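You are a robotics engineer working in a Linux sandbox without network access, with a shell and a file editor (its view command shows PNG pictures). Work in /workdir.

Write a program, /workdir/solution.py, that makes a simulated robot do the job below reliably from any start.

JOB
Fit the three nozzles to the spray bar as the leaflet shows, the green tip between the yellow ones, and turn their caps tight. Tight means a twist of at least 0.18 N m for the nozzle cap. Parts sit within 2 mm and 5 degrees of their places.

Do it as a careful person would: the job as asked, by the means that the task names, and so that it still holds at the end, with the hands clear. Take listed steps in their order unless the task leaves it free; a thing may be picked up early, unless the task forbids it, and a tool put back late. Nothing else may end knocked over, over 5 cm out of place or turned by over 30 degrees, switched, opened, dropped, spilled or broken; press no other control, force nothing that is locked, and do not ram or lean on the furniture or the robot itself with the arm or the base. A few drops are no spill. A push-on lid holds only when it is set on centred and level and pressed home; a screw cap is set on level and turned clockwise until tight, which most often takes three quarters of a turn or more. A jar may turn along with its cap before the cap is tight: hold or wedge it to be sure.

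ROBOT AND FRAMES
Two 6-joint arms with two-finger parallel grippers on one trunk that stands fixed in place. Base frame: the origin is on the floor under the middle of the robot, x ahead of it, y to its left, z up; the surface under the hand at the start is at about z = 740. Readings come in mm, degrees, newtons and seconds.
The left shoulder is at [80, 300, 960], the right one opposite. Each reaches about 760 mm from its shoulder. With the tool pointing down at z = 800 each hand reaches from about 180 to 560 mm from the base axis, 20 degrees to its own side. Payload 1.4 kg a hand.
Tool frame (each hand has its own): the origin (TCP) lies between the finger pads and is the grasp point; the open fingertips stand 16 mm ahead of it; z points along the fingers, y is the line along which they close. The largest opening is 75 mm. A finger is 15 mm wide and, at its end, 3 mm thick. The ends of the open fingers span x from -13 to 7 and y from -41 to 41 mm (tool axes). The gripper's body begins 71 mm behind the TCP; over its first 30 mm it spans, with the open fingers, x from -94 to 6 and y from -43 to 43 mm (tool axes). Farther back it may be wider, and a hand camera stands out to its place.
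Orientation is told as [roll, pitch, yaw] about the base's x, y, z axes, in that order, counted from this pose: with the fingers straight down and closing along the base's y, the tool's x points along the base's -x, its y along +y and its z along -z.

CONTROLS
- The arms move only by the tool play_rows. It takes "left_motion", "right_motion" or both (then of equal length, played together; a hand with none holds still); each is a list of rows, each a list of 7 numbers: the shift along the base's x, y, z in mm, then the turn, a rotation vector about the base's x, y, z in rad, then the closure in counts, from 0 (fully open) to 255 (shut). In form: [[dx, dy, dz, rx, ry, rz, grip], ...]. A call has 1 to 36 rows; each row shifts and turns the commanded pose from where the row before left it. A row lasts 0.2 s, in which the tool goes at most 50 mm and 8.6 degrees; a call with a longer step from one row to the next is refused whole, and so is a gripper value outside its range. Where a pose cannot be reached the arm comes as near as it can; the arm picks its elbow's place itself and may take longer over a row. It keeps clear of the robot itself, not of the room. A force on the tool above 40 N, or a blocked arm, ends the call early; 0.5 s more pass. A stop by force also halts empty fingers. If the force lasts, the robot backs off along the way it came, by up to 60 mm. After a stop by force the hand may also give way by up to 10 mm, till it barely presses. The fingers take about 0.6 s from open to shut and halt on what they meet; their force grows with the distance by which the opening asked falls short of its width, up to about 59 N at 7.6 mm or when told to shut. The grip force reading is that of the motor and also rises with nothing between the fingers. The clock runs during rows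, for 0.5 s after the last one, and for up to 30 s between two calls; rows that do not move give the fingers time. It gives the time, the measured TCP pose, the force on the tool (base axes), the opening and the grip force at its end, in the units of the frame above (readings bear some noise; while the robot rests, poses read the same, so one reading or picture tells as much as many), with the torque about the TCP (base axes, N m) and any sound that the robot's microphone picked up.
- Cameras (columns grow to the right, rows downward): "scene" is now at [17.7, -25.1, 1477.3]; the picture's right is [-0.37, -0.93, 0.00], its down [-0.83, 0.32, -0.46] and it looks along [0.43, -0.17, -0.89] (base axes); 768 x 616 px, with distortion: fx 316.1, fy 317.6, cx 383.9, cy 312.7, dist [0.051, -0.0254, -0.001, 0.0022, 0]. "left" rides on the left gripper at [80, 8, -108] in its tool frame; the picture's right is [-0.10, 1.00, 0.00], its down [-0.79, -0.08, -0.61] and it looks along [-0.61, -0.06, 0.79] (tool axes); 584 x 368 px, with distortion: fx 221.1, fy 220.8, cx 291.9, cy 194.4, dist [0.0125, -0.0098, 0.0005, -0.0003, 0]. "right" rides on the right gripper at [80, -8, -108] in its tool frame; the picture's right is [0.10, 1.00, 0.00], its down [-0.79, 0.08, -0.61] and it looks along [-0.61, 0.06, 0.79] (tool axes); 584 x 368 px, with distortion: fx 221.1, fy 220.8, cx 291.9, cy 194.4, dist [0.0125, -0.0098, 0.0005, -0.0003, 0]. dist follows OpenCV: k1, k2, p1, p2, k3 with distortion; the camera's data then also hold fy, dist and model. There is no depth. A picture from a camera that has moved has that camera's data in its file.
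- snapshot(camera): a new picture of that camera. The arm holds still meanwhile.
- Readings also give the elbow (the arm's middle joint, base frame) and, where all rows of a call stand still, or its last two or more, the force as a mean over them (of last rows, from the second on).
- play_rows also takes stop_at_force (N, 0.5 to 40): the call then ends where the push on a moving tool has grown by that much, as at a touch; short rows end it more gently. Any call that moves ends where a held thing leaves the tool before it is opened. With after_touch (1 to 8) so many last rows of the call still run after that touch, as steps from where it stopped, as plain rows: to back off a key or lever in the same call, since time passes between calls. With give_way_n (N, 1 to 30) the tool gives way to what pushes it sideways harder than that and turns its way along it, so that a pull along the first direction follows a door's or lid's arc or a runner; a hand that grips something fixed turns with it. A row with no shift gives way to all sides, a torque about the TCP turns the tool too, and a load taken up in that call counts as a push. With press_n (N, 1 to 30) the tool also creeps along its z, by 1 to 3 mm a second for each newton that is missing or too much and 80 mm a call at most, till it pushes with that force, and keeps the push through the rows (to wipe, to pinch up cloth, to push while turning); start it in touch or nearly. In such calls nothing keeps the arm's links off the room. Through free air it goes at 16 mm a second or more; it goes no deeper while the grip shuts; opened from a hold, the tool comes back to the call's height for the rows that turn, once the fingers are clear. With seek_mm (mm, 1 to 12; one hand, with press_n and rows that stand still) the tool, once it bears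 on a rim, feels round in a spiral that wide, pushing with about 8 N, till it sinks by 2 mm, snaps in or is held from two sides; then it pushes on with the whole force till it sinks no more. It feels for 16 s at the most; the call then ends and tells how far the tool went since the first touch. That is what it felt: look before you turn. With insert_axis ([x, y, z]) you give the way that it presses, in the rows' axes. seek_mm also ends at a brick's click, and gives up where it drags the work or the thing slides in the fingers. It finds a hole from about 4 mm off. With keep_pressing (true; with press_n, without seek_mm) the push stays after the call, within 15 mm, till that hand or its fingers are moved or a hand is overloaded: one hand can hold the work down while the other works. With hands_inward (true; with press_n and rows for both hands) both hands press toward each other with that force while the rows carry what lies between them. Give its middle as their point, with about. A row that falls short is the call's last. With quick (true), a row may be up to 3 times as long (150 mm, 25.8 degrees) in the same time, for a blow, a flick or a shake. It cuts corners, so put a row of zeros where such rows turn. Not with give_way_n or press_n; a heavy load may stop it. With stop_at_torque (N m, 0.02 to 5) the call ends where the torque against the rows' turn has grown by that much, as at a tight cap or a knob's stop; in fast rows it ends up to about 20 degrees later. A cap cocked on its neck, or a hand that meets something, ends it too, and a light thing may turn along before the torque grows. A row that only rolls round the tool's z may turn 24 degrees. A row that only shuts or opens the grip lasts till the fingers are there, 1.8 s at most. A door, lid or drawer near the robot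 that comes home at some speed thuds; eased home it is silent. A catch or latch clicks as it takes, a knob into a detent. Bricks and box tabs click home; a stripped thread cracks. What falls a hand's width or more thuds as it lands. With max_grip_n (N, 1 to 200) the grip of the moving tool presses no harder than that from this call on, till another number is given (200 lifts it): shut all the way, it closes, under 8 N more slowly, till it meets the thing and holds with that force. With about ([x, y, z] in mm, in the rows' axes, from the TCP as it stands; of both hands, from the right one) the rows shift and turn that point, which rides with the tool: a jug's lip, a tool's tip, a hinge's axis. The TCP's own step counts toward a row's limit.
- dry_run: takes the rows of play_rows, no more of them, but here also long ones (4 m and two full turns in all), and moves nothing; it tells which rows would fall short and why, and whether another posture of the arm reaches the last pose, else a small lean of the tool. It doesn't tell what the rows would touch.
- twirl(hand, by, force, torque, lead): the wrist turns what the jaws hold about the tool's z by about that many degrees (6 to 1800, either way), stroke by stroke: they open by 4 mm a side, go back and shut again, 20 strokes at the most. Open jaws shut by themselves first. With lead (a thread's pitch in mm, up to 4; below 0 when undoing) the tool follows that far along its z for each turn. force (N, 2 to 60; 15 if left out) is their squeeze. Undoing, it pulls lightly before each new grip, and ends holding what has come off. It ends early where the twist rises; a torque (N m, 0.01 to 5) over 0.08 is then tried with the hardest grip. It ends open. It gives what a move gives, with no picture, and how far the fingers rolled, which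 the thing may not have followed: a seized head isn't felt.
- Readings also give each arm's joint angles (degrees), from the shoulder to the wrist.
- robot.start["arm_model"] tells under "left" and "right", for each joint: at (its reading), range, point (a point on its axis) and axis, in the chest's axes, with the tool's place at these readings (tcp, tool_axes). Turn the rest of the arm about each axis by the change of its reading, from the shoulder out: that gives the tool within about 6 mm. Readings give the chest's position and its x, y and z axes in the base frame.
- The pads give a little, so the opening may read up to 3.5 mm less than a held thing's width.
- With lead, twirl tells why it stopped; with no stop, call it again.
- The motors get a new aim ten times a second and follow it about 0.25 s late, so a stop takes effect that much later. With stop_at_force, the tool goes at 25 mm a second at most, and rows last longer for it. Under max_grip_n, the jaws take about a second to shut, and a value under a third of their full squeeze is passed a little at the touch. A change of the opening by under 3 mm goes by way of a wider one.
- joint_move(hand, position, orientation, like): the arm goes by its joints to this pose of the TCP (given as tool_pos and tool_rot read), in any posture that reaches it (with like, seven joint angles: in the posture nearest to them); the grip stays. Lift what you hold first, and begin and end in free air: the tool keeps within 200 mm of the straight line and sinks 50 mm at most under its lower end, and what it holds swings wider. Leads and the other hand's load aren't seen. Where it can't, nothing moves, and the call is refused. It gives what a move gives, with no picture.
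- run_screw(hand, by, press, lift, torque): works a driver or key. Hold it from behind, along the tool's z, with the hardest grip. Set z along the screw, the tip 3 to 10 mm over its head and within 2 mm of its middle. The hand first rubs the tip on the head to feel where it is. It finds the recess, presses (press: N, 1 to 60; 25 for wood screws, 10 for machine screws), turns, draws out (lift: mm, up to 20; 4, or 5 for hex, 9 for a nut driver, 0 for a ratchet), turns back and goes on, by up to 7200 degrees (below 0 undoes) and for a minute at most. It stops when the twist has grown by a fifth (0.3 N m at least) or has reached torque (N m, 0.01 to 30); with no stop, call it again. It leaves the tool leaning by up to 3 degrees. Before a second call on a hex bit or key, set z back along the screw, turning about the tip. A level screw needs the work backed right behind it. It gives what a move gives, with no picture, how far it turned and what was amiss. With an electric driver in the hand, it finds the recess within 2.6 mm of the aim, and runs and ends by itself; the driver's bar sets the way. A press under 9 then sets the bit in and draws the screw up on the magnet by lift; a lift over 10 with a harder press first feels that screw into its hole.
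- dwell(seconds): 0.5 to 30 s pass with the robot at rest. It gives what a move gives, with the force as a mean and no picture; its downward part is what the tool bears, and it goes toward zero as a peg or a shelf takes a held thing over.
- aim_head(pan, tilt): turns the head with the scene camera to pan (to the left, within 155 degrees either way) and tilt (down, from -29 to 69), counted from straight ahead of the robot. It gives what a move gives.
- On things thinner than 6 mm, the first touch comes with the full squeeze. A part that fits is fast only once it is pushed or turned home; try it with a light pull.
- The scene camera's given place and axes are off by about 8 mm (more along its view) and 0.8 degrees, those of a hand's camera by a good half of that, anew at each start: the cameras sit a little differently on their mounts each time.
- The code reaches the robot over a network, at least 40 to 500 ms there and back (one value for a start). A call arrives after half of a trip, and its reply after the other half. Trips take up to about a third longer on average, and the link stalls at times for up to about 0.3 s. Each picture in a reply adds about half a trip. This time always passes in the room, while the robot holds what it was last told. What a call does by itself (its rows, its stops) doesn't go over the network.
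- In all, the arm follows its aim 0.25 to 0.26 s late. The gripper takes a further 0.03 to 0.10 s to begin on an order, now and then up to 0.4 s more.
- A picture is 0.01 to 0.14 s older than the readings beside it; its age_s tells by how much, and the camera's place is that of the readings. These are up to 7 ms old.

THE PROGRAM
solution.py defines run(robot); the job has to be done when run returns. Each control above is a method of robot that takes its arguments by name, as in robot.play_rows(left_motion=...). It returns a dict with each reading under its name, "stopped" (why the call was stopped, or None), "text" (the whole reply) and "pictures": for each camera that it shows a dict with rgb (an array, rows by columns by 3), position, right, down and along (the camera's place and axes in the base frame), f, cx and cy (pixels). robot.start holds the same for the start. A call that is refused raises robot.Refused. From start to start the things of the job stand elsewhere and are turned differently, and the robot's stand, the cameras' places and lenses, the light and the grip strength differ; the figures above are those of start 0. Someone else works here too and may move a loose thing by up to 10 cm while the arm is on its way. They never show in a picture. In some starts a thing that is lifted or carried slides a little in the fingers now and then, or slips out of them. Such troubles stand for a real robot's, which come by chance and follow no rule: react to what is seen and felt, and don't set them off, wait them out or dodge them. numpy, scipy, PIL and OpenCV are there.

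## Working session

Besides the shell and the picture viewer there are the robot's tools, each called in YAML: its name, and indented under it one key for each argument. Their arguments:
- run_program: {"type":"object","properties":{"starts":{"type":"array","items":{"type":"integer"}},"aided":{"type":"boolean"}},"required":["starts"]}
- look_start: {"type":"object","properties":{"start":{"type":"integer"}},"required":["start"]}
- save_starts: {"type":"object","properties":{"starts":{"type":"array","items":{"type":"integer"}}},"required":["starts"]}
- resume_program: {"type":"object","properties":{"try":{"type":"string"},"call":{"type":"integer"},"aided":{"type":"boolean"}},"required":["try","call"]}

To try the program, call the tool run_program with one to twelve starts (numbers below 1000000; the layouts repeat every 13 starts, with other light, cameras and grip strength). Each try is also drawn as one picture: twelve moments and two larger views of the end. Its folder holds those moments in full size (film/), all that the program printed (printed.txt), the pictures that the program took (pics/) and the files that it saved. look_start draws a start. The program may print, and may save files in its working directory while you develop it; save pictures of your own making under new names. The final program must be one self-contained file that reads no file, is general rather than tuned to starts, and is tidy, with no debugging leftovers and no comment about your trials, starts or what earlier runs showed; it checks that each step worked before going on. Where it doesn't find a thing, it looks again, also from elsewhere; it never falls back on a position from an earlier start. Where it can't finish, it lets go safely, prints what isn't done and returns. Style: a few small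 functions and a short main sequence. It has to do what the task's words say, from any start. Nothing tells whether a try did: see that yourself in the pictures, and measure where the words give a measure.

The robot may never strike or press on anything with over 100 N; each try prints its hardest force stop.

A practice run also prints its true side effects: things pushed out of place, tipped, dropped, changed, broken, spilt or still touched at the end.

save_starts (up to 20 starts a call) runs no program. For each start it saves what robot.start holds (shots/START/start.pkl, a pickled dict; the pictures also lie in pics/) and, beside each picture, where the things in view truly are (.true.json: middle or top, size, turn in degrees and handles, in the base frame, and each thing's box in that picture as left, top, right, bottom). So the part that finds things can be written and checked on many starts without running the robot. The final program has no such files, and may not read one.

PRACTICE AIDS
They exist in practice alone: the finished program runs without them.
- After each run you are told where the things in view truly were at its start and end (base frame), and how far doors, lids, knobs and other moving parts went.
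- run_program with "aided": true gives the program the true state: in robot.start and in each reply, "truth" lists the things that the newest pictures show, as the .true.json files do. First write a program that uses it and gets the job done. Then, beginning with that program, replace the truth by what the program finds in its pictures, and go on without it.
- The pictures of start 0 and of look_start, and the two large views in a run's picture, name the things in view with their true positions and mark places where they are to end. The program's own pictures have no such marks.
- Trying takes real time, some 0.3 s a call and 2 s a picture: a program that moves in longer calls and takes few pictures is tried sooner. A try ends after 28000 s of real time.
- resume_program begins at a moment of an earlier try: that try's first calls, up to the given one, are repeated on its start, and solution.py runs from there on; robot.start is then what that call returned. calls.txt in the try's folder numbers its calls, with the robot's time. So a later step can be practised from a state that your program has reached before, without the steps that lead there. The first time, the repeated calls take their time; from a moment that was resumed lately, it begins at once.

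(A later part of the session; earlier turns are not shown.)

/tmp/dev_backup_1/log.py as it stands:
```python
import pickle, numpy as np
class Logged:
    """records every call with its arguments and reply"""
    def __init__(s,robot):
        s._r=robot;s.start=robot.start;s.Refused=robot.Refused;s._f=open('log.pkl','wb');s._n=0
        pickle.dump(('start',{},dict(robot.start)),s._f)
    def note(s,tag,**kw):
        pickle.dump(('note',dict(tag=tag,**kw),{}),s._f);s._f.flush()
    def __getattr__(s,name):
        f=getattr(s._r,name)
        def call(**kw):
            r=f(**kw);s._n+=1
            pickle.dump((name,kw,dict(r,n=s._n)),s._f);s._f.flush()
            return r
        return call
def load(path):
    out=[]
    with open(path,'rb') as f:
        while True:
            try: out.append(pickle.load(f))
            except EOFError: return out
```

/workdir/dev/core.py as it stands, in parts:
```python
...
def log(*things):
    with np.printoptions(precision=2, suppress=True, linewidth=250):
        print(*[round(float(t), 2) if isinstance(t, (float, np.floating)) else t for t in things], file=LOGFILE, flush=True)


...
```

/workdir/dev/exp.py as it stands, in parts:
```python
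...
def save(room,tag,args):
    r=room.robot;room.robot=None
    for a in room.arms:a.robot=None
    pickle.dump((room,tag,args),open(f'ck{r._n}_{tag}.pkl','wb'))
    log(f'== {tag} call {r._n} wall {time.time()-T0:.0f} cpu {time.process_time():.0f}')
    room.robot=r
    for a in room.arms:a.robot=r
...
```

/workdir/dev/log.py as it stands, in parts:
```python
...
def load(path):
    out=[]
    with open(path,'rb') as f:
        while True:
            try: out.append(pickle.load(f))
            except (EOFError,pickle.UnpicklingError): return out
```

```bash
cd /workdir; sed -n 1330,1623p solution.py
```

```text
        if view.placed:
            return YAWS[k], view
    raise Trouble(f"the {other.side} camera does not find the bar")


def placed_view(room, arm):
    """A hand's picture, set right by the bar in it."""
    view = room.look(arm, by_bar=True)
    if not view.placed:
        raise Trouble(f"the {arm.side} camera does not find the bar")
    return view


def station_views(room, arm):
    """The pictures of the hand that works at a socket and of the one that has stayed beside it."""
    return [placed_view(room, arm), room.look(room.other(arm))]


def measure(room, arm, index, degrees):
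    """Learns from both hands' cameras how the load sits in the hand, where it may lean by some degrees.

    Tells where the socket's mouth is for the arm.
    """
    views, kind, bar = station_views(room, arm), arm.load.kind, [(room.bar_shape(), room.bar)]
    held = arm.to_bar @ arm.tool @ arm.load.pose
    start = search_outline(kind.shape, kind.tint, views[0], held, spread(3, degrees), 14, others=bar).pose
    fit = fit_outline(kind.shape, kind.tint, views, held, spread(4, degrees), start, bar, (8, 6, 4, 3, 2, 2))
    if arm.opening < 7 or not present(views[0], kind, fit):
        raise Trouble(f"the {kind.name} is not in the hand as it was picked")
    arm.load.pose = inv(arm.to_bar @ arm.tool) @ fit.pose
    return apply(inv(arm.to_bar), room.socket(index)[:3, 3])


def seated_height(room, views, kind, index, guess):
    """The height of a part's foot over its socket's mouth; infinite unless it is there, centred and level."""
    socket = room.socket(index)
    if kind is STRAINER:      # it sinks in, so its colour must show in the mouth and nowhere above
        reaches = [[np.linalg.norm(views[0].on_level(pixel, socket[2, 3]) - socket[:3, 3]) for pixel in pixels]
                   for pixels in views[0].blobs(kind) if len(pixels) > 8]
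        reach = [np.percentile(far, 95) for far in reaches if min(far) < 7]
        return kind.seat if reach and max(reach) < 11.5 else np.inf
    fit = fit_outline(kind.shape, kind.tint, views, socket @ frame(guess * Z), spread((1, 1, 3), 3),
                      others=[(room.bar_shape(), room.bar)])
    part = Part(kind, inv(socket) @ fit.pose)
    if fit.share < 0.45 or np.hypot(*part.centre[:2]) > 2.6 or part.pose[2, 2] < np.cos(6 * DEG):
        return np.inf
    return part.centre[2] - kind.height / 2


def twist(arm, start, about, angle, sink, **options):
    """Turns the tool clockwise from a pose, about the vertical through a point, sinking meanwhile."""
    shares = np.linspace(0, 1, int(abs(angle) / (7 * DEG)) + 2)[1:]
    poses = [shifted(turned(start, -angle * share * Z, about), -sink * share * Z) for share in shares]
    return arm.follow(arm.chain.inverse(np.array(poses))[0], 200, **options)


def line_up(room, arm, index, yaw, degrees):
    """Rehearses the stroke into a socket, ending just above it, until it runs true; tells where the mouth is."""
    mouth = measure(room, arm, index, degrees)
    for rehearsal in range(6):
        miss = arm.lower(holding_poses(arm, mouth + 7 * Z, yaw), 25, mouth)
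        if rehearsal == 0:
            mouth = measure(room, arm, index, 0.3)
        elif np.hypot(*miss[:2]) < 0.6 + 0.3 * rehearsal:
            break
    return mouth


def push_in(room, arm, index, yaw):
    """Lowers the load into a socket; if it keeps landing on the rim, the hand feels its way in."""
    kind = arm.load.kind
    for retry in range(4):
        mouth = line_up(room, arm, index, yaw, 0.3 if retry else 2.5 if kind is CAP else 1.2)
        goal = holding_poses(arm, mouth + (kind.depth - 4) * Z, yaw)
        miss = arm.lower(goal, 36 - kind.depth, mouth, free=False)
        if retry and miss[2] > 5.8:
            arm.seek()
        if arm.tool[2, 3] - goal[2, 3] < 5.8:
            return
        arm.slide(shifted(arm.tool, 20 * Z))
    raise Trouble(f"the {kind.name} does not go in")


def insert(room, arm, index):
    """Lines the load up with a socket, lowers it in, lets go and checks that it sits."""
    kind = arm.load.kind
    room.unsure = kind, index
    yaw, view = take_stations(room, arm, index)
    tip = Part(STEPS[1][index], room.socket(index))
    if kind is CAP and view.coverage(tip.kind, tip.rims()) < 0.08:
        room.unsure = room.fitted[index].pop(), index
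        raise Trouble(f"the {tip.kind.name} does not show in its socket")
    push_in(room, arm, index, yaw)
    arm.release(kind.opening)
    if seated_height(room, station_views(room, arm), kind, index, kind.depth) > kind.depth + 3.2:
        raise Trouble(f"the {kind.name} does not sit in its socket")
    room.fitted[index].append(kind)
    room.unsure = None


def review(room):
    """Looks whether a part that was lost or let go at a socket sits there, and takes it off if it is perched."""
    kind, index = room.unsure
    room.survey()
    part = Part(kind, room.socket(index) @ frame(-3 * Z))
    views = views_of(room, part.centre)
    if not all(view.placed for view in views):
        raise Trouble("the bar does not show clearly")
    if seated_height(room, views, kind, index, max(kind.depth - 2, kind.seat)) < kind.depth + 3.2:
        room.fitted[index].append(kind)
    elif identify(room, part, views) and np.hypot(*apply(inv(room.socket(index)), part.centre)[:2]) < 15:
        deliver(room, part, index)
    room.unsure = None


def deliver(room, part, index):
    """Picks a part and fits it, or sets it down where and how it can be fitted from."""
    arm, yaw, tilt, fitter = plan(room, part, index)
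    pick(room, arm, part, yaw, tilt)
    if fitter:
        set_down(room, arm, fitter)
    else:
        insert(room, arm, index)


# ---------------------------------------------------------------- turning a cap tight

def widest_sweep(room, index):
    """The arm, tilt, first yaw and angle of the widest stroke that can turn a cap."""
    options = []
    for arm in room.arms:
        for tilt, cost in zip(TILTS, room.varied(berths(room, arm, CAP, index).T)):
            for first, last in itertools.combinations(range(len(YAWS)), 2):
                if last - first < 15 and np.isfinite(cost[first:last + 1]).all():
                    merit = (last - first) / 3 - cost[first:last + 1].max() - 3 * abs(tilt - 38 * DEG)
                    options.append((merit, arm, tilt, YAWS[last], YAWS[last] - YAWS[first]))
    if not options:
        raise Trouble("no hand can turn the cap")
    return max(options, key=lambda option: option[0])[1:]


def cap_height(room, arm, index, yaws, tilt, guess):
    """Looks at a cap from above these yaws and tells its height on the socket."""
    views = []
    for yaw in yaws:
        room.travel(arm, grasp_poses(Part(CAP, room.socket(index) @ frame(32 * Z)), yaw, tilt))
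        views.append(placed_view(room, arm))
    return seated_height(room, views, CAP, index, guess)


def snug(arm, start, about, sweep):
    """Twists on in small steps with the hardest grip; tells whether the cap resists well beyond what tight means."""
    arm.jaws(0, max_grip_n=200)
    for angle in np.arange(3 * DEG, min(sweep, 48 * DEG), 3 * DEG):
        arm.go([arm.chain.inverse(turned(start, -angle * Z, about))[0]], 150)
        if arm.torque > 0.6:
            break
    return arm.torque > 0.45


def tighten(room, index):
    """Turns a cap stroke by stroke until it resists, makes it snug, and checks that it has come right down."""
    arm, tilt, first, sweep = widest_sweep(room, index)
    middle = first - sweep / 2
    outlooks = min(first, first - sweep, key=abs), middle
    room.park(room.other(arm))
    arm.jaws(CAP.opening)
    height = cap_height(room, arm, index, outlooks, tilt, CAP.depth - 2)
    if height > CAP.depth + 2.5:
        room.fitted[index].remove(CAP)
        room.unsure = CAP, index
        raise Trouble("the cap is not on its socket")
    mouth, resists, tight = apply(inv(arm.to_bar), room.socket(index)[:3, 3]), False, False

    def grasp(yaw):
        return grasp_poses(Part(CAP, frame(mouth + max(height, CAP.seat) * Z)), yaw, tilt)

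    arm.lower(grasp(middle), 30, mouth)
    for _ in range(int(1800 * DEG / sweep) + 3):
        now = first + wrapped(yaw_of(arm.tool) - first)
        twist(arm, grasp(now), mouth, now - first, 0)
        if resists:
            resists, tight = False, snug(arm, grasp(first), mouth, sweep)
        else:
            arm.jaws(0, max_grip_n=40)
            resists = twist(arm, grasp(first), mouth, sweep, 2.5, stop_at_torque=0.3) or arm.torque > 0.35
        height -= THREAD_PITCH * wrapped(first - yaw_of(arm.tool)) / (2 * np.pi)
        arm.jaws(CAP.opening)
        if tight:
            break
    arm.slide(shifted(arm.tool, 40 * Z), 60)
    if not tight or cap_height(room, arm, index, outlooks, tilt, CAP.seat) > CAP.seat + 1.5:
        raise Trouble("the cap has not come tight")
    room.tight[index] = True


# ---------------------------------------------------------------- the job

def search(room, kinds):
    """Looks with the hands' cameras, first along the bar, for a part that the head does not see."""
    spots = [apply(room.bar, (x, y, -70)) for x, y in zip(*grid((32, -10), (55, -55, 138, -138)))]
    spots += [np.array([x, y, TABLE + 40]) for x, y in zip(*grid((620, 400), (0, -250, 250, -500, 500)))]
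    for spot in spots:
        try:
            seen = [part for view in views_of(room, spot) for part in room.spot_parts(view)]
        except Trouble:
            continue
        for part in seen:
            if part.kind in kinds and np.linalg.norm(part.centre - spot) < 180 and room.tries(part) < 4:
                room.parts.append(part)
                return


def choose(room, wanted):
    """The part that has been tried least, and the socket for it; parts and sockets pair off from left to right."""
    options = []
    for kind in set(wanted.values()):
        sockets = [index for index in wanted if wanted[index] is kind]
        parts = sorted((part for part in room.parts if part.kind is kind), key=lambda part: -part.centre[1])
        options += zip(parts, sockets + sockets[-1:] * len(parts))
    if not options:
        raise Trouble("no " + " or ".join({kind.name for kind in wanted.values()}) + " is to be found")
    return min(options, key=lambda option: (room.tries(option[0]) // 2, option[1]))


def advance(room, step):
    """Takes one part of a step to its socket, or one move nearer to it."""
    room.survey()
    wanted = {index: kind for index, kind in enumerate(step) if kind not in room.fitted[index]}
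    if all(room.tries(part) % 5 == 4 for part in room.parts if part.kind in wanted.values()):
        search(room, wanted.values())
    part, index = choose(room, wanted)
    room.tried.append((part.kind, part.centre))
    if identify(room, part, views_of(room, part.centre)):
        deliver(room, part, index)
    else:
        sockets = [index for index in wanted if wanted[index] is part.kind]
        room.unsure = part.kind, min(sockets, key=lambda index: np.linalg.norm(room.socket(index)[:3, 3] - part.centre))
        raise Trouble(f"the {part.kind.name} is no longer where it was")


def recover(room):
    """Gets both hands clear after a mishap and puts down what they hold."""
    for arm in room.arms:
        arm.play([arm.command] * 5)
        arm.load = arm.load if arm.opening > 7 else None
        if arm.grip == 255 and not arm.load:
            arm.jaws(arm.opening + 16)
        if room.clearance(arm, arm.q) < 25:
            arm.follow([arm.chain.inverse(shifted(arm.tool, 40 * arm.way))[0]], 60)
    for arm in room.arms:
        if arm.load:
            set_down(room, arm, arm)


def left_to_do(room):
    """What is not done yet, in words."""
    places = ("left", "middle", "right")
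    return ([f"fit the {places[k]} {step[k].name}" for step in STEPS for k in range(3) if step[k] not in room.fitted[k]]
            + [f"tighten the {places[k]} cap" for k in range(3) if not room.tight[k]])


def next_move(room):
    """Does the next thing in the leaflet's order."""
    steps = [step for step in STEPS if any(kind not in fitted for kind, fitted in zip(step, room.fitted))]
    if not room.calibrated:
        room.calibrate()
    elif room.unsure:
        review(room)
    elif steps:
        advance(room, steps[0])
    else:
        tighten(room, room.tight.index(False))


def attempt(room, move, *arguments):
    """Tells whether a move went well, and says why if it did not."""
    try:
        move(room, *arguments)
    except (Trouble, room.robot.Refused, ValueError) as trouble:
        print("Setback:", trouble)
        return False
    return True


def run(robot):
    room, fewest = Room(robot), np.inf
    while left_to_do(room) and room.setbacks < 20:
        if not attempt(room, next_move):
            any(attempt(room, recover) for _ in range(3))
        room.setbacks = 0 if len(left_to_do(room)) < fewest else room.setbacks + 1
        fewest = min(fewest, len(left_to_do(room)))
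    attempt(room, Room.park, *room.arms)
    print("Not done: " + ", ".join(left_to_do(room)) if left_to_do(room) else "All three nozzles are fitted and tight.")
```

```bash
cd /workdir; head -5 runs/035_start5009/calls.txt; sed -n 160,345p runs/035_start5009/calls.txt | awk '{printf "%s:%s:%s  ", $1,$2,$4} NR%6==0{print ""}'; echo; cat runs/035_start5009/pics/208_right.json; ls dev | head -80
```

```text
1 2.8 s play_rows
2 3.7 s joint_move
3 5.9 s play_rows
4 6.8 s joint_move
5 8.0 s aim_head
160:279.8:snapshot  161:283.0:play_rows  162:283.1:snapshot  163:291.2:play_rows  164:294.1:play_rows  165:294.2:snapshot  
166:295.5:play_rows  167:297.2:play_rows  168:297.3:snapshot  169:299.1:play_rows  170:301.5:play_rows  171:301.7:snapshot  
172:303.2:play_rows  173:305.4:play_rows  174:305.5:snapshot  175:307.1:play_rows  176:309.4:play_rows  177:309.5:snapshot  
178:312.0:play_rows  179:313.9:play_rows  180:320.9:play_rows  181:323.1:play_rows  182:324.1:play_rows  183:324.9:play_rows  
184:326.6:play_rows  185:328.4:play_rows  186:331.5:play_rows  187:332.4:joint_move  188:333.5:aim_head  189:333.6:snapshot  
190:336.6:play_rows  191:339.7:play_rows  192:339.8:snapshot  193:342.5:play_rows  194:342.7:snapshot  195:350.6:play_rows  
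196:353.1:play_rows  197:353.2:snapshot  198:354.4:play_rows  199:356.0:play_rows  200:356.2:snapshot  201:357.7:play_rows  
202:360.0:play_rows  203:360.1:snapshot  204:361.6:play_rows  205:363.9:play_rows  206:364.0:snapshot  207:365.6:play_rows  
208:367.8:play_rows  209:367.9:snapshot  210:369.6:play_rows  211:372.1:play_rows  212:372.2:snapshot  213:373.7:play_rows  
214:376.3:play_rows  215:377.9:play_rows  216:379.2:play_rows  217:380.8:play_rows  218:382.3:play_rows  219:385.5:play_rows  
220:386.4:joint_move  221:387.5:aim_head  222:387.6:snapshot  223:391.2:play_rows  224:394.3:play_rows  225:394.4:snapshot  
226:397.8:play_rows  227:397.9:snapshot  228:408.6:play_rows  229:410.7:play_rows  230:410.8:snapshot  231:412.0:play_rows  
232:413.7:play_rows  233:413.8:snapshot  234:415.4:play_rows  235:417.8:play_rows  236:417.9:snapshot  237:419.4:play_rows  
238:421.7:play_rows  239:421.8:snapshot  240:422.9:play_rows  241:425.4:play_rows  242:425.5:snapshot  243:426.6:play_rows  
244:429.4:play_rows  245:431.0:play_rows  246:432.6:play_rows  247:434.1:play_rows  248:437.3:play_rows  249:438.1:joint_move  
250:439.2:aim_head  251:439.3:snapshot  252:442.5:play_rows  253:445.5:play_rows  254:445.7:snapshot  255:448.4:play_rows  
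256:448.5:snapshot  257:457.0:play_rows  258:459.6:play_rows  259:459.8:snapshot  260:461.0:play_rows  261:462.6:play_rows  
262:462.8:snapshot  263:464.3:play_rows  264:466.9:play_rows  265:467.0:snapshot  266:468.5:play_rows  267:471.0:play_rows  
268:471.1:snapshot  269:472.6:play_rows  270:475.1:play_rows  271:475.2:snapshot  272:476.8:play_rows  273:479.2:play_rows  
274:479.3:snapshot  275:480.5:play_rows  276:482.7:play_rows  277:484.9:play_rows  278:486.8:play_rows  279:493.3:play_rows  
280:495.5:play_rows  281:496.4:play_rows  282:497.6:play_rows  283:499.4:play_rows  284:504.7:play_rows  285:505.5:joint_move  
286:506.6:aim_head  287:506.8:snapshot  288:510.0:play_rows  289:514.2:play_rows  290:514.4:snapshot  291:517.7:play_rows  
292:517.8:snapshot  293:523.8:play_rows  294:526.1:play_rows  295:526.2:snapshot  296:527.4:play_rows  297:529.0:play_rows  
298:529.1:snapshot  299:530.7:play_rows  300:532.9:play_rows  301:533.0:snapshot  302:535.2:play_rows  303:537.0:play_rows  
304:539.6:play_rows  305:541.0:play_rows  306:546.3:play_rows  307:546.5:snapshot  308:546.7:snapshot  309:547.0:snapshot  
310:548.2:play_rows  311:550.1:play_rows  312:550.2:snapshot  313:550.5:snapshot  314:551.8:play_rows  315:553.6:play_rows  
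316:554.6:play_rows  317:556.5:play_rows  318:557.9:play_rows  319:560.8:play_rows  320:561.8:play_rows  321:563.2:play_rows  
322:565.1:play_rows  323:565.2:snapshot  324:565.6:snapshot  325:570.9:play_rows  326:571.8:joint_move  327:575.2:play_rows  
328:576.1:joint_move  329:577.2:aim_head  330:577.3:snapshot  331:580.8:play_rows  332:584.6:play_rows  333:584.7:snapshot  
334:587.5:play_rows  335:587.6:snapshot  336:595.9:play_rows  337:596.7:joint_move  338:597.8:play_rows  339:603.1:play_rows  
340:603.2:snapshot  341:604.4:play_rows  342:606.0:play_rows  343:606.2:snapshot  344:607.7:play_rows  345:610.1:play_rows  

{"position": [511.1, -157.0, 822.5], "right": [-0.7673, 0.637, -0.0733], "down": [0.23, 0.3802, 0.8959], "along": [0.5986, 0.6706, -0.4383], "f": 221.1, "cx": 291.9, "cy": 194.4, "fy": 220.8, "dist": [0.0125, -0.0098, 0.0005, -0.0003, 0], "model": "radial", "age_s": 0.044}M0.pkl
__pycache__
an1.py
an10.py
an11.py
an2.py
an3.py
an4.py
an5.py
an6.py
an7.py
an8.py
an9.py
arms.py
arms_v1.txt
arms_v2.txt
arms_v3.txt
arms_v4.txt
arms_v5.txt
band.py
barmodel.py
barviews.pkl
base.py
build.py
capang.py
ck_cap.pkl
ck_cap2.pkl
core.py
core_v1.txt
core_v2.txt
core_v3.txt
core_v4.txt
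core_v5.txt
crops.py
data.py
dev.txt
dims.py
dims2.py
drift.py
e.py
ed.py
events.py
exp.py
final_029.txt
final_033.txt
final_035.txt
geo.py
job.py
job_v1.txt
job_v2.txt
job_v3.txt
job_v4.txt
job_v5.txt
kin.py
log.py
mont.py
moved.py
parts.py
partviews.pkl
pics.py
quiet.txt
rep.sh
replay.py
room.py
room_v1.txt
room_v2.txt
room_v3.txt
room_v4.txt
room_v5.txt
sag1.py
sag2.py
sag3.py
seatstat.py
shares.py
show.py
t1.py
t10.py
t11.py
t12.py
t13.py
```

```bash
cd /workdir; python3 - <<'E'
from PIL import Image, ImageDraw
import glob,os
d='runs/035_start5009/pics/'
names=['113_scene','117_right','119_right','125_left','132_scene','186_scene','189_right','191_right','195_right','198_right','201_right','204_right','208_right','221_scene','224_right','226_right','230_right','233_right','236_right','239_right','242_right','246_right','256_scene','287_scene']
W,H=440,290
M=Image.new('RGB',(W*4,H*6))
for i,n in enumerate(names):
    im=Image.open(d+n+'.png').convert('RGB')
    if 'scene' in n: im=im.crop((220,150,560,375))
    im=im.resize((W,H)); ImageDraw.Draw(im).text((4,4),n,fill=(255,255,0))
    M.paste(im,((i%4)*W,(i//4)*H))
M.save('/tmp/m5009.png')
E
```

```text
(no output)
```

View /tmp/m5009.png

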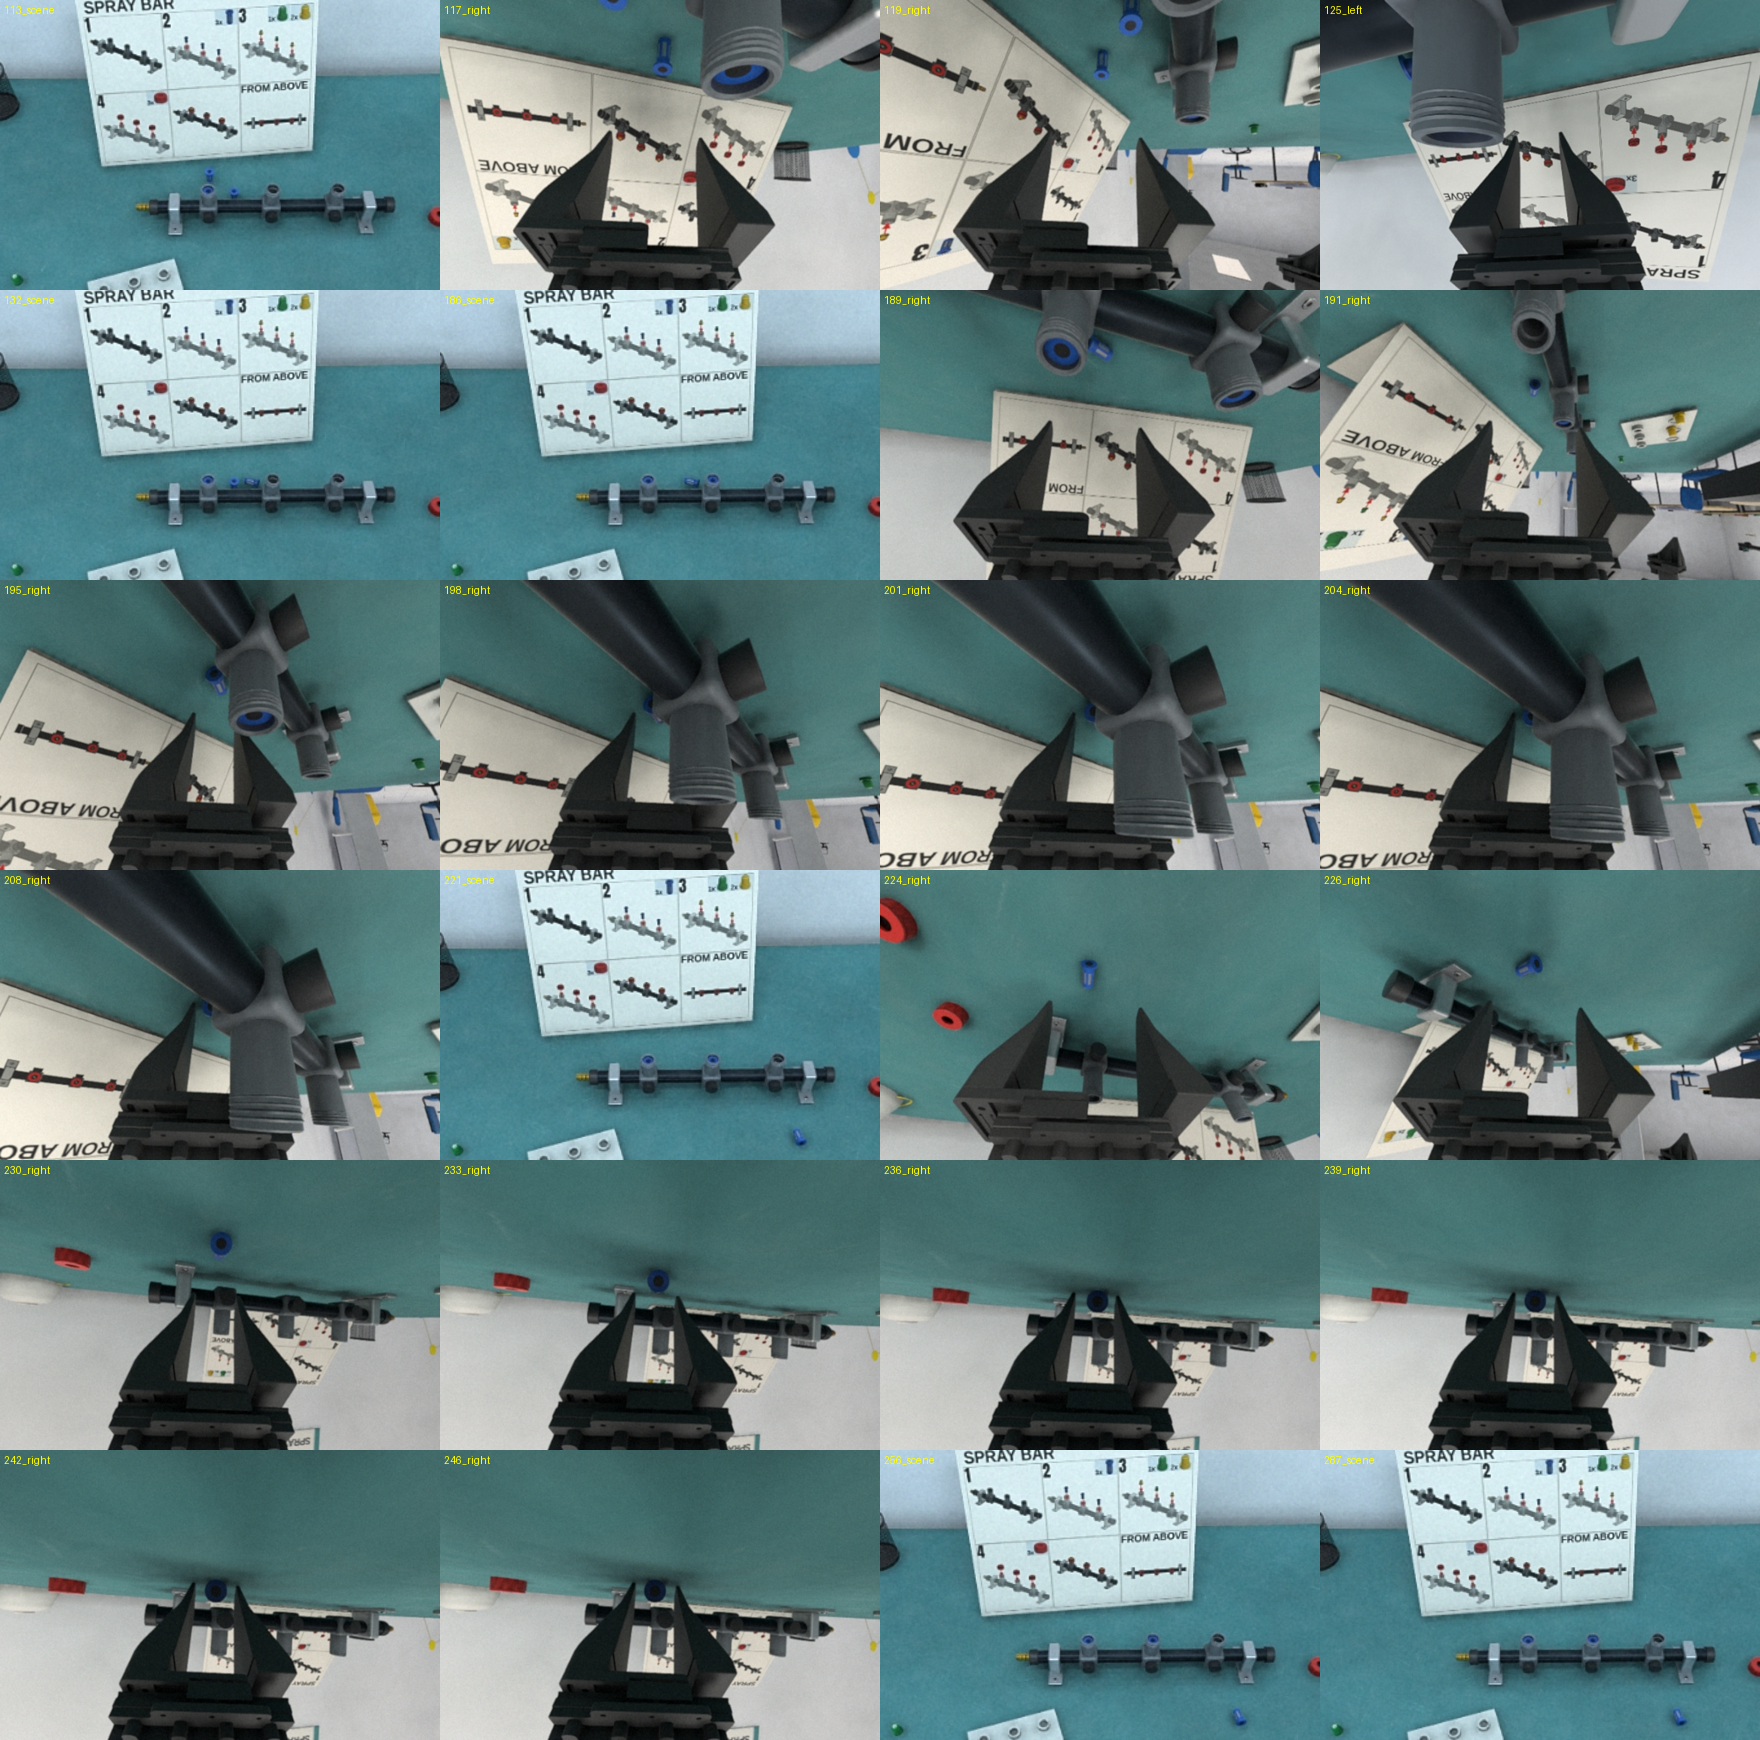

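```bash
cd /workdir; for n in 230 233 236 239 242 246 265 268 271 274 277 295 299 302 305 308 311 333 336 339; do python3 - <<E
import json,numpy as np
j=json.load(open('runs/035_start5009/pics/${n}_right.json'))
a=np.array(j['along']); print($n, j['position'], 'elev of view %.1f'%np.degrees(np.arcsin(a[2])), 'roll %.1f'%np.degrees(np.arcsin(j['right'][2])))
E
done; cat dev/replay.py; cat dev/rep.sh; cat dev/wrapper.txt; cat dev/build.py
```

```text
230 [297.1, -272.2, 807.2] elev of view -0.6 roll -5.5
233 [295.6, -270.8, 778.1] elev of view -0.4 roll -5.8
236 [294.7, -271.9, 763.2] elev of view -0.4 roll -5.4
239 [294.3, -270.3, 763.2] elev of view -0.5 roll -5.4
242 [296.9, -270.8, 762.5] elev of view -0.3 roll -5.2
246 [295.4, -269.8, 762.3] elev of view -0.2 roll -5.5
265 [296.0, -267.7, 806.7] elev of view -0.7 roll -5.3
268 [292.4, -263.9, 775.6] elev of view -1.2 roll -5.6
271 [297.0, -264.2, 762.2] elev of view -0.1 roll -5.1
274 [295.9, -265.1, 762.6] elev of view -0.3 roll -5.0
277 [296.9, -264.7, 760.2] elev of view 0.6 roll -5.2
295 [294.4, -272.3, 806.2] elev of view -1.1 roll -5.8
299 [293.3, -272.4, 778.4] elev of view -1.0 roll -5.3
302 [297.4, -268.5, 763.6] elev of view -0.5 roll -5.5
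305 [296.0, -271.4, 762.8] elev of view -0.2 roll -5.5
308 [296.0, -270.9, 763.0] elev of view -0.3 roll -5.5
311 [298.5, -271.2, 762.0] elev of view -0.1 roll -5.4
333 [329.8, -182.4, 849.9] elev of view -11.1 roll -4.9
336 [332.3, -181.5, 819.0] elev of view -10.8 roll -5.1
339 [333.2, -181.3, 803.2] elev of view -11.0 roll -5.0
# views of a run, rebuilt with the state of a checkpoint
from job import *
import pickle,sys,exp,core,glob
from log import load
core.LOGFILE=sys.stdout
np.set_printoptions(precision=1,suppress=True,linewidth=200)
def state(run,ck):
    return pickle.load(open(glob.glob(f'/workdir/runs/{run}/ck{ck}_*.pkl')[0],'rb'))[0]
def views(run,room,calls):
    out=[]
    for n,k,r in load(f'/workdir/runs/{run}/log.pkl'):
        if n=='note' or n=='start':continue
        if r['n']>max(calls):break
        if n!='snapshot' and 'left_tool_pos' in r:
            for a in room.arms:a.take(r)
        if n=='snapshot' and r['n'] in calls:
            arm=room.arms[k['camera']=='right']
            class R:snapshot=staticmethod(lambda camera:r)
            arm.robot=R;out.append(room.look(arm))
    return out
#!/bin/bash
# rep.sh run-dir grep-pattern
grep -v ^sight /workdir/runs/$1/dev.txt | grep -E "$2" | sed -E 's/\.0([],> ])/\1/g; s/ +/ /g; s/nozzle/cap/g; s/, /,/g' | cut -c1-${3:-170}
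import sys;sys.path.insert(0,'/workdir/dev')
from exp import run
# dev sources -> the self-contained ../solution.py
import ast,re,sys
src=''
for name in ('core','arms','room','job'):
    s=open(f'/workdir/dev/{name}.py').read()
    s=re.sub(r'^from (core|arms|room) import \*\n\n\n','\n\n',s)
    src+=s
lines=src.split('\n');drop=set()
for n in ast.walk(ast.parse(src)):
    debug=isinstance(n,ast.Expr) and isinstance(n.value,ast.Call) and ast.unparse(n.value.func) in('log','room.robot.note')
    whole=(isinstance(n,ast.FunctionDef) and n.name in('log','truth')) or (isinstance(n,ast.Assign) and ast.unparse(n.targets[0])=='LOGFILE')
    if debug or whole:drop|=set(range(n.lineno-1,n.end_lineno+2*whole))
out='\n'.join(l for i,l in enumerate(lines) if i not in drop and not l.endswith('# dev'))
out=out.replace('def work(room):\n    fewest = np.inf\n','def run(robot):\n    room, fewest = Room(robot), np.inf\n')
assert 'def run(robot)' in out and not re.search(r'\blog\(|truth|LOGFILE',out.replace('np.log(',''))
compile(out,'solution.py','exec');open(sys.argv[1],'w').write(out)
print(len(out.split('\n')),'lines; longest',max(map(len,out.split('\n'))))
```

```bash
cd /workdir; grep -l "passed its limit" runs/0[23]*/printed.txt | while read f; do echo $f $(grep -c "passed its limit" $f); done; echo; for f in runs/029_*/printed.txt runs/030_*/printed.txt runs/033_*/printed.txt runs/035_*/printed.txt; do grep -H Setback $f | cut -c1-150; done; cat dev/log.py; cat dev/dev.txt | head -60
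```

```text
runs/020_start73/printed.txt 2
runs/035_start5009/printed.txt 2

runs/029_start204/printed.txt:Setback: the blue strainer is no longer where it was
runs/029_start206/printed.txt:Setback: the blue strainer is no longer where it was
runs/029_start208/printed.txt:Setback: the yellow tip is no longer where it was
runs/029_start209/printed.txt:Setback: the yellow tip is no longer where it was
runs/030_start313/printed.txt:Setback: the fingers missed the yellow tip
runs/030_start316/printed.txt:Setback: the blue strainer does not go in
runs/030_start321/printed.txt:Setback: the right camera does not show its fingertips
runs/030_start321/printed.txt:Setback: the cap is no longer where it was
runs/030_start323/printed.txt:Setback: the cap is no longer where it was
runs/033_start4004/printed.txt:Setback: the blue strainer is no longer where it was
runs/033_start4004/printed.txt:Setback: the yellow tip is no longer where it was
runs/033_start4004/printed.txt:Setback: the yellow tip is no longer where it was
runs/033_start4005/printed.txt:Setback: the blue strainer is no longer where it was
runs/035_start5004/printed.txt:Setback: the yellow tip is no longer where it was
runs/035_start5009/printed.txt:Setback: the blue strainer is no longer where it was
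runs/035_start5009/printed.txt:Setback: the right arm did not get there: stopped in row 9 (right hand): the force on the tool passed its limit at 40 N
runs/035_start5009/printed.txt:Setback: the right arm did not get there: stopped in row 9 (right hand): the force on the tool passed its limit at 40 N
import time,pickle, numpy as np
class Logged:
    """records every call with its arguments and reply"""
    def __init__(s,robot):
        s._r=robot;s.start=robot.start;s.Refused=robot.Refused;s._f=open('log.pkl','wb');s._n=0;s._two=[];s._truth=[]
        pickle.dump(('start',{},dict(robot.start)),s._f)
    def note(s,tag,**kw):
        pickle.dump(('note',dict(tag=tag,**kw),{}),s._f);s._f.flush()
    def __getattr__(s,name):
        f=getattr(s._r,name)
        def call(**kw):
            r=f(**kw);s._n+=1;r['wall']=time.time()
            if name=='snapshot':s._two=(s._two+[r.get('truth') or []])[-2:];s._truth=list({str(t['centre']):t for T in s._two for t in T}.values())
            elif r.get('truth'):s._truth=r['truth'];s._two=[]
            pickle.dump((name,kw,dict(r,n=s._n)),s._f);s._f.flush()
            return r
        return call
def load(path):
    out=[]
    with open(path,'rb') as f:
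        while True:
            try: out.append(pickle.load(f))
            except (EOFError,pickle.UnpicklingError): return out
```

```bash
cd /workdir; cat dev/exp.py; ls runs/*/log.pkl | wc -l; ls runs/*/log.pkl | tail -30; df -h /workdir | tail -1; grep -n "log(" dev/arms.py dev/job.py | cut -c1-220
```

```text
# dev harness: checkpoints before each main step
import job,pickle,copyreg,os,time,core
from job import *
from log import Logged
def _kind(name):return {k.name:k for k in KINDS}[name]
copyreg.pickle(Kind,lambda k:(_kind,(k.name,)))
def save(room,tag,args):
    r=room.robot;room.robot=None
    for a in room.arms:a.robot=None
    pickle.dump((room,tag,args),open(f'ck{r._n}_{tag}.pkl','wb'))
    log(f'== {tag} call {r._n} wall {time.time()-T0:.0f} cpu {time.process_time():.0f}')
    room.robot=r
    for a in room.arms:a.robot=r
T0=time.time()
def hook(name):
    f=getattr(job,name)
    def g(room,*args):save(room,name,args);return f(room,*args)
    setattr(job,name,g)
for n in ('advance','insert','tighten','recover','review'):hook(n)
def restore(robot,run,call):
    import glob
    room,tag,args=pickle.load(open(glob.glob(f'/workdir/runs/{run}/ck{call}_*.pkl')[0],'rb'));room.robot=robot=Logged(robot);robot._n=call
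    for a in room.arms:a.robot=robot
    return room,args
def run(robot):job.work(Room(Logged(robot)))
98
runs/021_start67/log.pkl
runs/021_start68/log.pkl
runs/021_start76/log.pkl
runs/021_start82/log.pkl
runs/021_start86/log.pkl
runs/021_start99/log.pkl
runs/028_start113/log.pkl
runs/028_start114/log.pkl
runs/028_start115/log.pkl
runs/028_start116/log.pkl
runs/028_start117/log.pkl
runs/028_start118/log.pkl
runs/028_start119/log.pkl
runs/028_start120/log.pkl
runs/028_start121/log.pkl
runs/028_start122/log.pkl
runs/028_start123/log.pkl
runs/028_start124/log.pkl
runs/034_start117/log.pkl
runs/034_start118/log.pkl
runs/034_start120/log.pkl
runs/034_start121/log.pkl
runs/034_start122/log.pkl
runs/034_start123/log.pkl
runs/034_start209/log.pkl
runs/034_start313/log.pkl
runs/034_start4004/log.pkl
runs/034_start60/log.pkl
runs/034_start68/log.pkl
runs/034_start73/log.pkl
/dev/vda        252G   19G   63G  23% /
dev/job.py:124:    log("plan", part.kind.name, part.centre, "->", index, best[0], *([best[1].side, best[2] / DEG, best[3] / DEG, best[4] is None] if best[1:] else []))
dev/job.py:170:    log("   cover", kind.name[:3], coverage, fit.share)
dev/job.py:193:    log("   face", inner / rim)
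dev/job.py:214:    log("inspect", kind.name, score, guess.centre, guess.pose[:3, 2], truth(room, guess.centre))
dev/job.py:240:            log("  seen", fit.share, part.centre)
dev/job.py:243:        log("  pick", height, miss, arm.lag, room.clearance(arm, arm.chain.inverse(arm.to_bar @ arm.tool)[0], without=part.centre))
dev/job.py:258:    log("  width", arm.opening, apply(inv(arm.to_bar @ arm.tool), part.centre), truth(room, part.centre))
dev/job.py:280:        log("  set down", cost.min(), spot, depth, gap(arm.tool, goal)[:3])
dev/job.py:285:    log("  stands", truth(room, spot))
dev/job.py:320:    log("stations", _, YAWS[k] / DEG, watches[0][:3, 3])
dev/job.py:354:    log("   load", fit.share, int(fit.met), (inv(room.socket(index)) @ fit.pose)[:3, 3], fit.pose[:2, 2] / DEG, "moved", gap(fit.pose, held)[:3], truth(room, fit.pose[:3, 3]))
dev/job.py:368:        log("   seat reach", np.array(reach))
dev/job.py:373:    log("   seat fit", fit.share, fit.met, part.centre - kind.height / 2 * Z, fit.pose[:2, 2] / DEG)
dev/job.py:391:        log("   miss", miss, truth(room, mouth))
dev/job.py:406:        log("   down", miss, truth(room, mouth))
dev/job.py:409:            log("   sought", gap(arm.tool, goal)[:3], truth(room, mouth))
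dev/job.py:422:    log("   tip", view.coverage(tip.kind, tip.rims()) if kind is CAP else "")
dev/job.py:430:    log("  seated", truth(room, room.socket(index)[:3, 3]))
dev/job.py:448:    log("review", kind.name, index, len(room.fitted[index]), truth(room, part.centre))
dev/job.py:491:        log("   snug", angle / DEG, arm.torque)
dev/job.py:505:    log("tighten", arm.side, tilt / DEG, first / DEG, sweep / DEG, height)
dev/job.py:525:        log("  stroke", arm.opening, wrapped(first - yaw_of(arm.tool)) / DEG, arm.torque, arm.reply[arm.side + "_contact_force"], str(resists)[:60], truth(room, mouth)[-28:])
dev/job.py:532:    log("  tight", truth(room, mouth))
dev/job.py:621:        log("TROUBLE", trouble)
```

```bash
cd /workdir/dev; cat > forces.py <<'E'
# upward force at the end of moves, near the table
import sys,glob,numpy as np,pickle
from log import load
from multiprocessing import Pool
def one(p):
    out=[]
    for n,k,r in load(p):
        if n!='play_rows':continue
        side='left' if 'left_motion' in k else 'right'
        rows=np.array(k[side+'_motion'])
        out.append((p.split('/')[-2],r['n'],side,r[side+'_tool_pos'][2],*r[side+'_contact_force'],len(rows),rows[:,2].sum(),r[side+'_width'],rows[-1,6],bool(r['stopped']),r[side+'_tool_rot']))
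    return out
if __name__=='__main__':
    ps=sorted(sum((glob.glob(f'/workdir/runs/{a}*/log.pkl') for a in sys.argv[1:]),[]))
    with Pool(4) as P:res=sum(P.map(one,ps),[])
    pickle.dump(res,open('/tmp/forces.pkl','wb'));print(len(ps),len(res))
E
time python3 forces.py 021 028 034
python3 - <<'E'
import pickle,numpy as np
R=pickle.load(open('/tmp/forces.pkl','rb'))
F=np.array([r[4:7] for r in R]);z=np.array([r[3] for r in R]);dz=np.array([r[8] for r in R]);g=np.array([r[10] for r in R])
m=np.linalg.norm(F,axis=1)
print('all',np.percentile(m,[50,90,99,99.9,100]).round(1))
st=(dz<-25)&(dz>-45)&(g<255)&(z<790)
print('pick strokes',st.sum(),np.percentile(F[st,2],[1,10,50,90,97,99,100]).round(1))
print(np.histogram(F[st,2],np.arange(-10,44,2)))
for r,mm in zip(R,m):
    if mm>24:print(r[0],r[1],r[2],np.round(r[3:11],0),r[11],r[12])
E
```

```text
36 17725
all [ 2.9  7.1 10.8 12.9 23.6]
pick strokes 155 [-0.5  0.8  2.   3.6  5.7  6.4  7.6]
(array([ 0,  0,  0,  0,  3, 68, 75,  5,  4,  0,  0,  0,  0,  0,  0,  0,  0,
        0,  0,  0,  0,  0,  0,  0,  0,  0]), array([-10,  -8,  -6,  -4,  -2,   0,   2,   4,   6,   8,  10,  12,  14,
        16,  18,  20,  22,  24,  26,  28,  30,  32,  34,  36,  38,  40,
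        42]))
real	0m5.659s
user	0m3.826s
sys	0m4.062s
```

```bash
cd /workdir; cp dev/wrapper.txt solution.py; cat solution.py
```

```text
import sys;sys.path.insert(0,'/workdir/dev')
from exp import run
```

run_program:
  starts: [5009]
  aided: true

```text
start 5009: the program ran to its end; ended at 1196 s after 631 calls; force stops 0; side effects: none; picture: runs/036_start5009/film.png
truly, at the start (base frame, mm): blue strainer middle [627.0, 8.0, 753.0], turned 45.0 degrees; yellow nozzle tip middle [353.0, 98.0, 757.0], turned -155.0 degrees; blue strainer middle [512.0, 285.0, 753.0], turned -42.0 degrees; green nozzle tip middle [414.0, 331.0, 749.0], turned -85.0 degrees; blue strainer middle [580.0, -37.0, 753.0], turned -22.0 degrees; yellow nozzle tip middle [360.0, 45.0, 757.0], turned -10.0 degrees; nozzle cap middle [429.0, -427.0, 748.0], turned 22.0 degrees; nozzle cap middle [369.0, -491.0, 748.0], turned 12.0 degrees; nozzle cap middle [532.0, -402.0, 748.0], turned -95.0 degrees; nozzle parts holder middle [372.0, 124.0, 749.0], turned -74.0 degrees
truly, at the end (base frame, mm): yellow nozzle tip middle [540.0, 10.0, 829.0], turned -177.0 degrees; green nozzle tip middle [540.0, -100.0, 829.0], turned -124.0 degrees; yellow nozzle tip middle [540.0, -210.0, 829.0], turned -57.0 degrees; nozzle cap middle [540.0, -100.0, 821.0], turned 42.0 degrees; nozzle cap middle [540.0, -210.0, 821.0], turned 22.0 degrees; nozzle cap middle [540.0, 10.0, 821.0], turned -68.0 degrees
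All three nozzles are fitted and tight.
```

```bash
cd /workdir; cp dev/final_035.txt solution.py; ls runs/036_start5009 | tr '\n' ' '; cd dev; ./rep.sh 036_start5009 "==|plan|pick|width|TROUBLE|set down|stands|inspect" 190 | head -70
```

```text
calls.txt ck109_insert.pkl ck130_advance.pkl ck155_insert.pkl ck174_advance.pkl ck209_insert.pkl ck228_advance.pkl ck250_insert.pkl ck269_advance.pkl ck293_insert.pkl ck312_advance.pkl ck334_insert.pkl ck353_advance.pkl ck375_insert.pkl ck394_advance.pkl ck416_insert.pkl ck435_tighten.pkl ck498_tighten.pkl ck50_advance.pkl ck565_tighten.pkl ck68_insert.pkl ck87_advance.pkl dev.txt film film.png log.pkl pics printed.txt solution.py == advance call 50 wall 97 cpu 20
inspect blue strainer 0.98 [517.05 280.74 752.36] [-0. -0.02 1. ] <blue s [512,285,753] t0 y-42>
plan blue strainer [517.05 280.74 752.36] -> 0 1.22 left -7.5 40 True
 pick 15 [ 3.65 -1.73 -27.88] [0. 0. 0.] 63.41
 pick 0 [ -0.87 2.53 -15.23] [ 0.39 -0.82 -0.01] 35.63
 pick 0 [-0.37 -0.11 -0.14] [ 0.42 -0.57 0.38] 20.86
 width 15.8 [ 9.13 -1.15 15.54] <blue s [512,286,754] t3 y-42>
== insert call 68 wall 129 cpu 26
== advance call 87 wall 160 cpu 28
inspect blue strainer 1 [629.03 -3.47 752.56] [-0.01 0. 1. ] <blue s [627,8,753] t0 y45>
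plan blue strainer [629.03 -3.47 752.56] -> 1 2.44 left -22.5 45 True
 pick 15 [ -0.82 4.43 -38.41] [0. 0. 0.] 39.95
 pick 0 [ -1.4 0.36 -15.54] [ 0.87 -0.65 0.41] 13.96
 pick 0 [ 1.49 -0.09 -0.36] [-0.14 -0.16 0.68] 3.71
 width 15.8 [ 7.63 0.33 15.4 ] <blue s [627,8,754] t1 y45>
== insert call 109 wall 197 cpu 34
== advance call 130 wall 228 cpu 36
inspect blue strainer 0.9 [579.44 -43.48 753.64] [-0.02 0.01 1. ] <blue s [580,-37,753] t0 y-22>
plan blue strainer [579.44 -43.48 753.64] -> 2 3.23 right 30 30 True
 pick 15 [ 0.72 2.39 -33.52] [0. 0. 0.] 26.16
 pick 0 [ -0.89 0.74 -15.75] [ 0.91 -0.06 0.56] 7.24
 pick 0 [ 0.19 1.54 -1.47] [ 1.37 -1.14 1.66] 5.49
 pick 0 [-1.33 -0.2 0.33] [ 2.16 -0.51 1.42] 4.48
 width 15.8 [ 8.9 1.63 14.81] <blue s [580,-38,754] t4 y-22>
== insert call 155 wall 272 cpu 41
== advance call 174 wall 300 cpu 43
inspect yellow tip 0.98 [353.68 95.3 757.17] [ 0.02 -0.01 1. ] <yellow [353,98,757] t0 y-155>
plan yellow tip [353.68 95.3 757.17] -> 0 1.32 right 52.5 40 True
 pick 15 [ 4.55 3.36 -32.58] [0. 0. 0.] 48.47
 pick 0 [ -1.68 -1.92 -15.9 ] [-1.08 1.35 -0.21] 25.46
 pick 0 [-0.88 1.74 0.12] [-0.09 0.61 0.42] 10.42
 pick 0 [-1.08 1.52 0.8 ] [ 1.43 0.49 -0.21] 9.72
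 pick 0 [ 2.17 0.28 -0.27] [ 0.1 -1.03 -0.15] 10.53
 pick 0 [-1.6 -2.06 -0.46] [-0.32 0.62 0.37] 11.01
 width 11.1 [ 5.46 -0.57 12.15] <yellow [353,99,758] t2 y-154>
== insert call 209 wall 351 cpu 50
== advance call 228 wall 382 cpu 52
inspect green tip 1 [419.73 328.49 748.91] [0.06 0. 1. ] <green [414,331,749] t0 y-85>
plan green tip [419.73 328.49 748.91] -> 1 1.32 left 0 45 True
 pick 15 [ -1.89 -0.67 -28. ] [0. 0. 0.] 56.78
 pick 0 [ -0.52 0.43 -15.77] [ 0.12 -0.29 0.23] 29.13
 pick 0 [ 0.29 -0.19 0.95] [-0.35 -0.44 -0.73] 12.05
 width 11.1 [ 5.43 -0.92 10.66] <green [414,331,750] t0 y-85>
== insert call 250 wall 417 cpu 58
== advance call 269 wall 449 cpu 60
inspect yellow tip 0.98 [360.2 42.36 758.48] [ 0.03 -0.02 1. ] <yellow [360,45,757] t0 y-10>
plan yellow tip [360.2 42.36 758.48] -> 2 1.35 right 52.5 40 True
 pick 15 [ 1.51 1.74 -31.54] [0. 0. 0.] 58.6
 pick 0 [ 1.99 1.11 -15.71] [-0.5 -1.08 -0.45] 26.45
 pick 0 [-0.1 -0.61 -0.3 ] [-0.96 -0.83 -0.43] 10.76
 width 11.1 [ 5.15 -0.31 12.74] <yellow [360,45,758] t0 y-11>
== insert call 293 wall 492 cpu 67
== advance call 312 wall 527 cpu 69
inspect cap 1.05 [ 522.73 -410.26 744.12] [0. 0. 1.] <cap [532,-402,748] t0 y-95>
plan cap [ 522.73 -410.26 744.12] -> 0 1.29 right -15 40 True
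 pick 15 [ 1.64 -2.82 -23.96] [0. 0. 0.] 47.12
 pick 0 [ -0.87 2.64 -15.81] [-0.04 -0. 0.34] 23.58
 pick 0 [-1.69 -0.44 -0.32] [1.46 0.03 0.41] 7.94
 width 32.8 [ 4.57 -0.89 9.59] <cap [532,-401,748] t0 y-95>
== insert call 334 wall 568 cpu 74
== advance call 353 wall 608 cpu 76
inspect cap 1.05 [ 418.8 -432.45 744.75] [0.01 0.02 1. ] <cap [429,-427,748] t0 y22>
plan cap [ 418.8 -432.45 744.75] -> 1 1.29 right -22.5 40 True
 pick 15 [ 0.99 -2.15 -26.78] [0. 0. 0.] 45.71
 pick 0 [ -0.78 0.5 -15.6 ] [0.47 0.17 0.08] 23.04
 pick 0 [0.43 1.12 1.2 ] [-0.06 -0.12 -0.59] 6.51
 width 33 [3.2 0.88 9.61] <cap [429,-427,748] t0 y22>
== insert call 375 wall 647 cpu 82
== advance call 394 wall 681 cpu 84
inspect cap 1.04 [ 357.32 -496.46 744.84] [0.01 0.01 1. ] <cap [369,-491,748] t0 y12>
```

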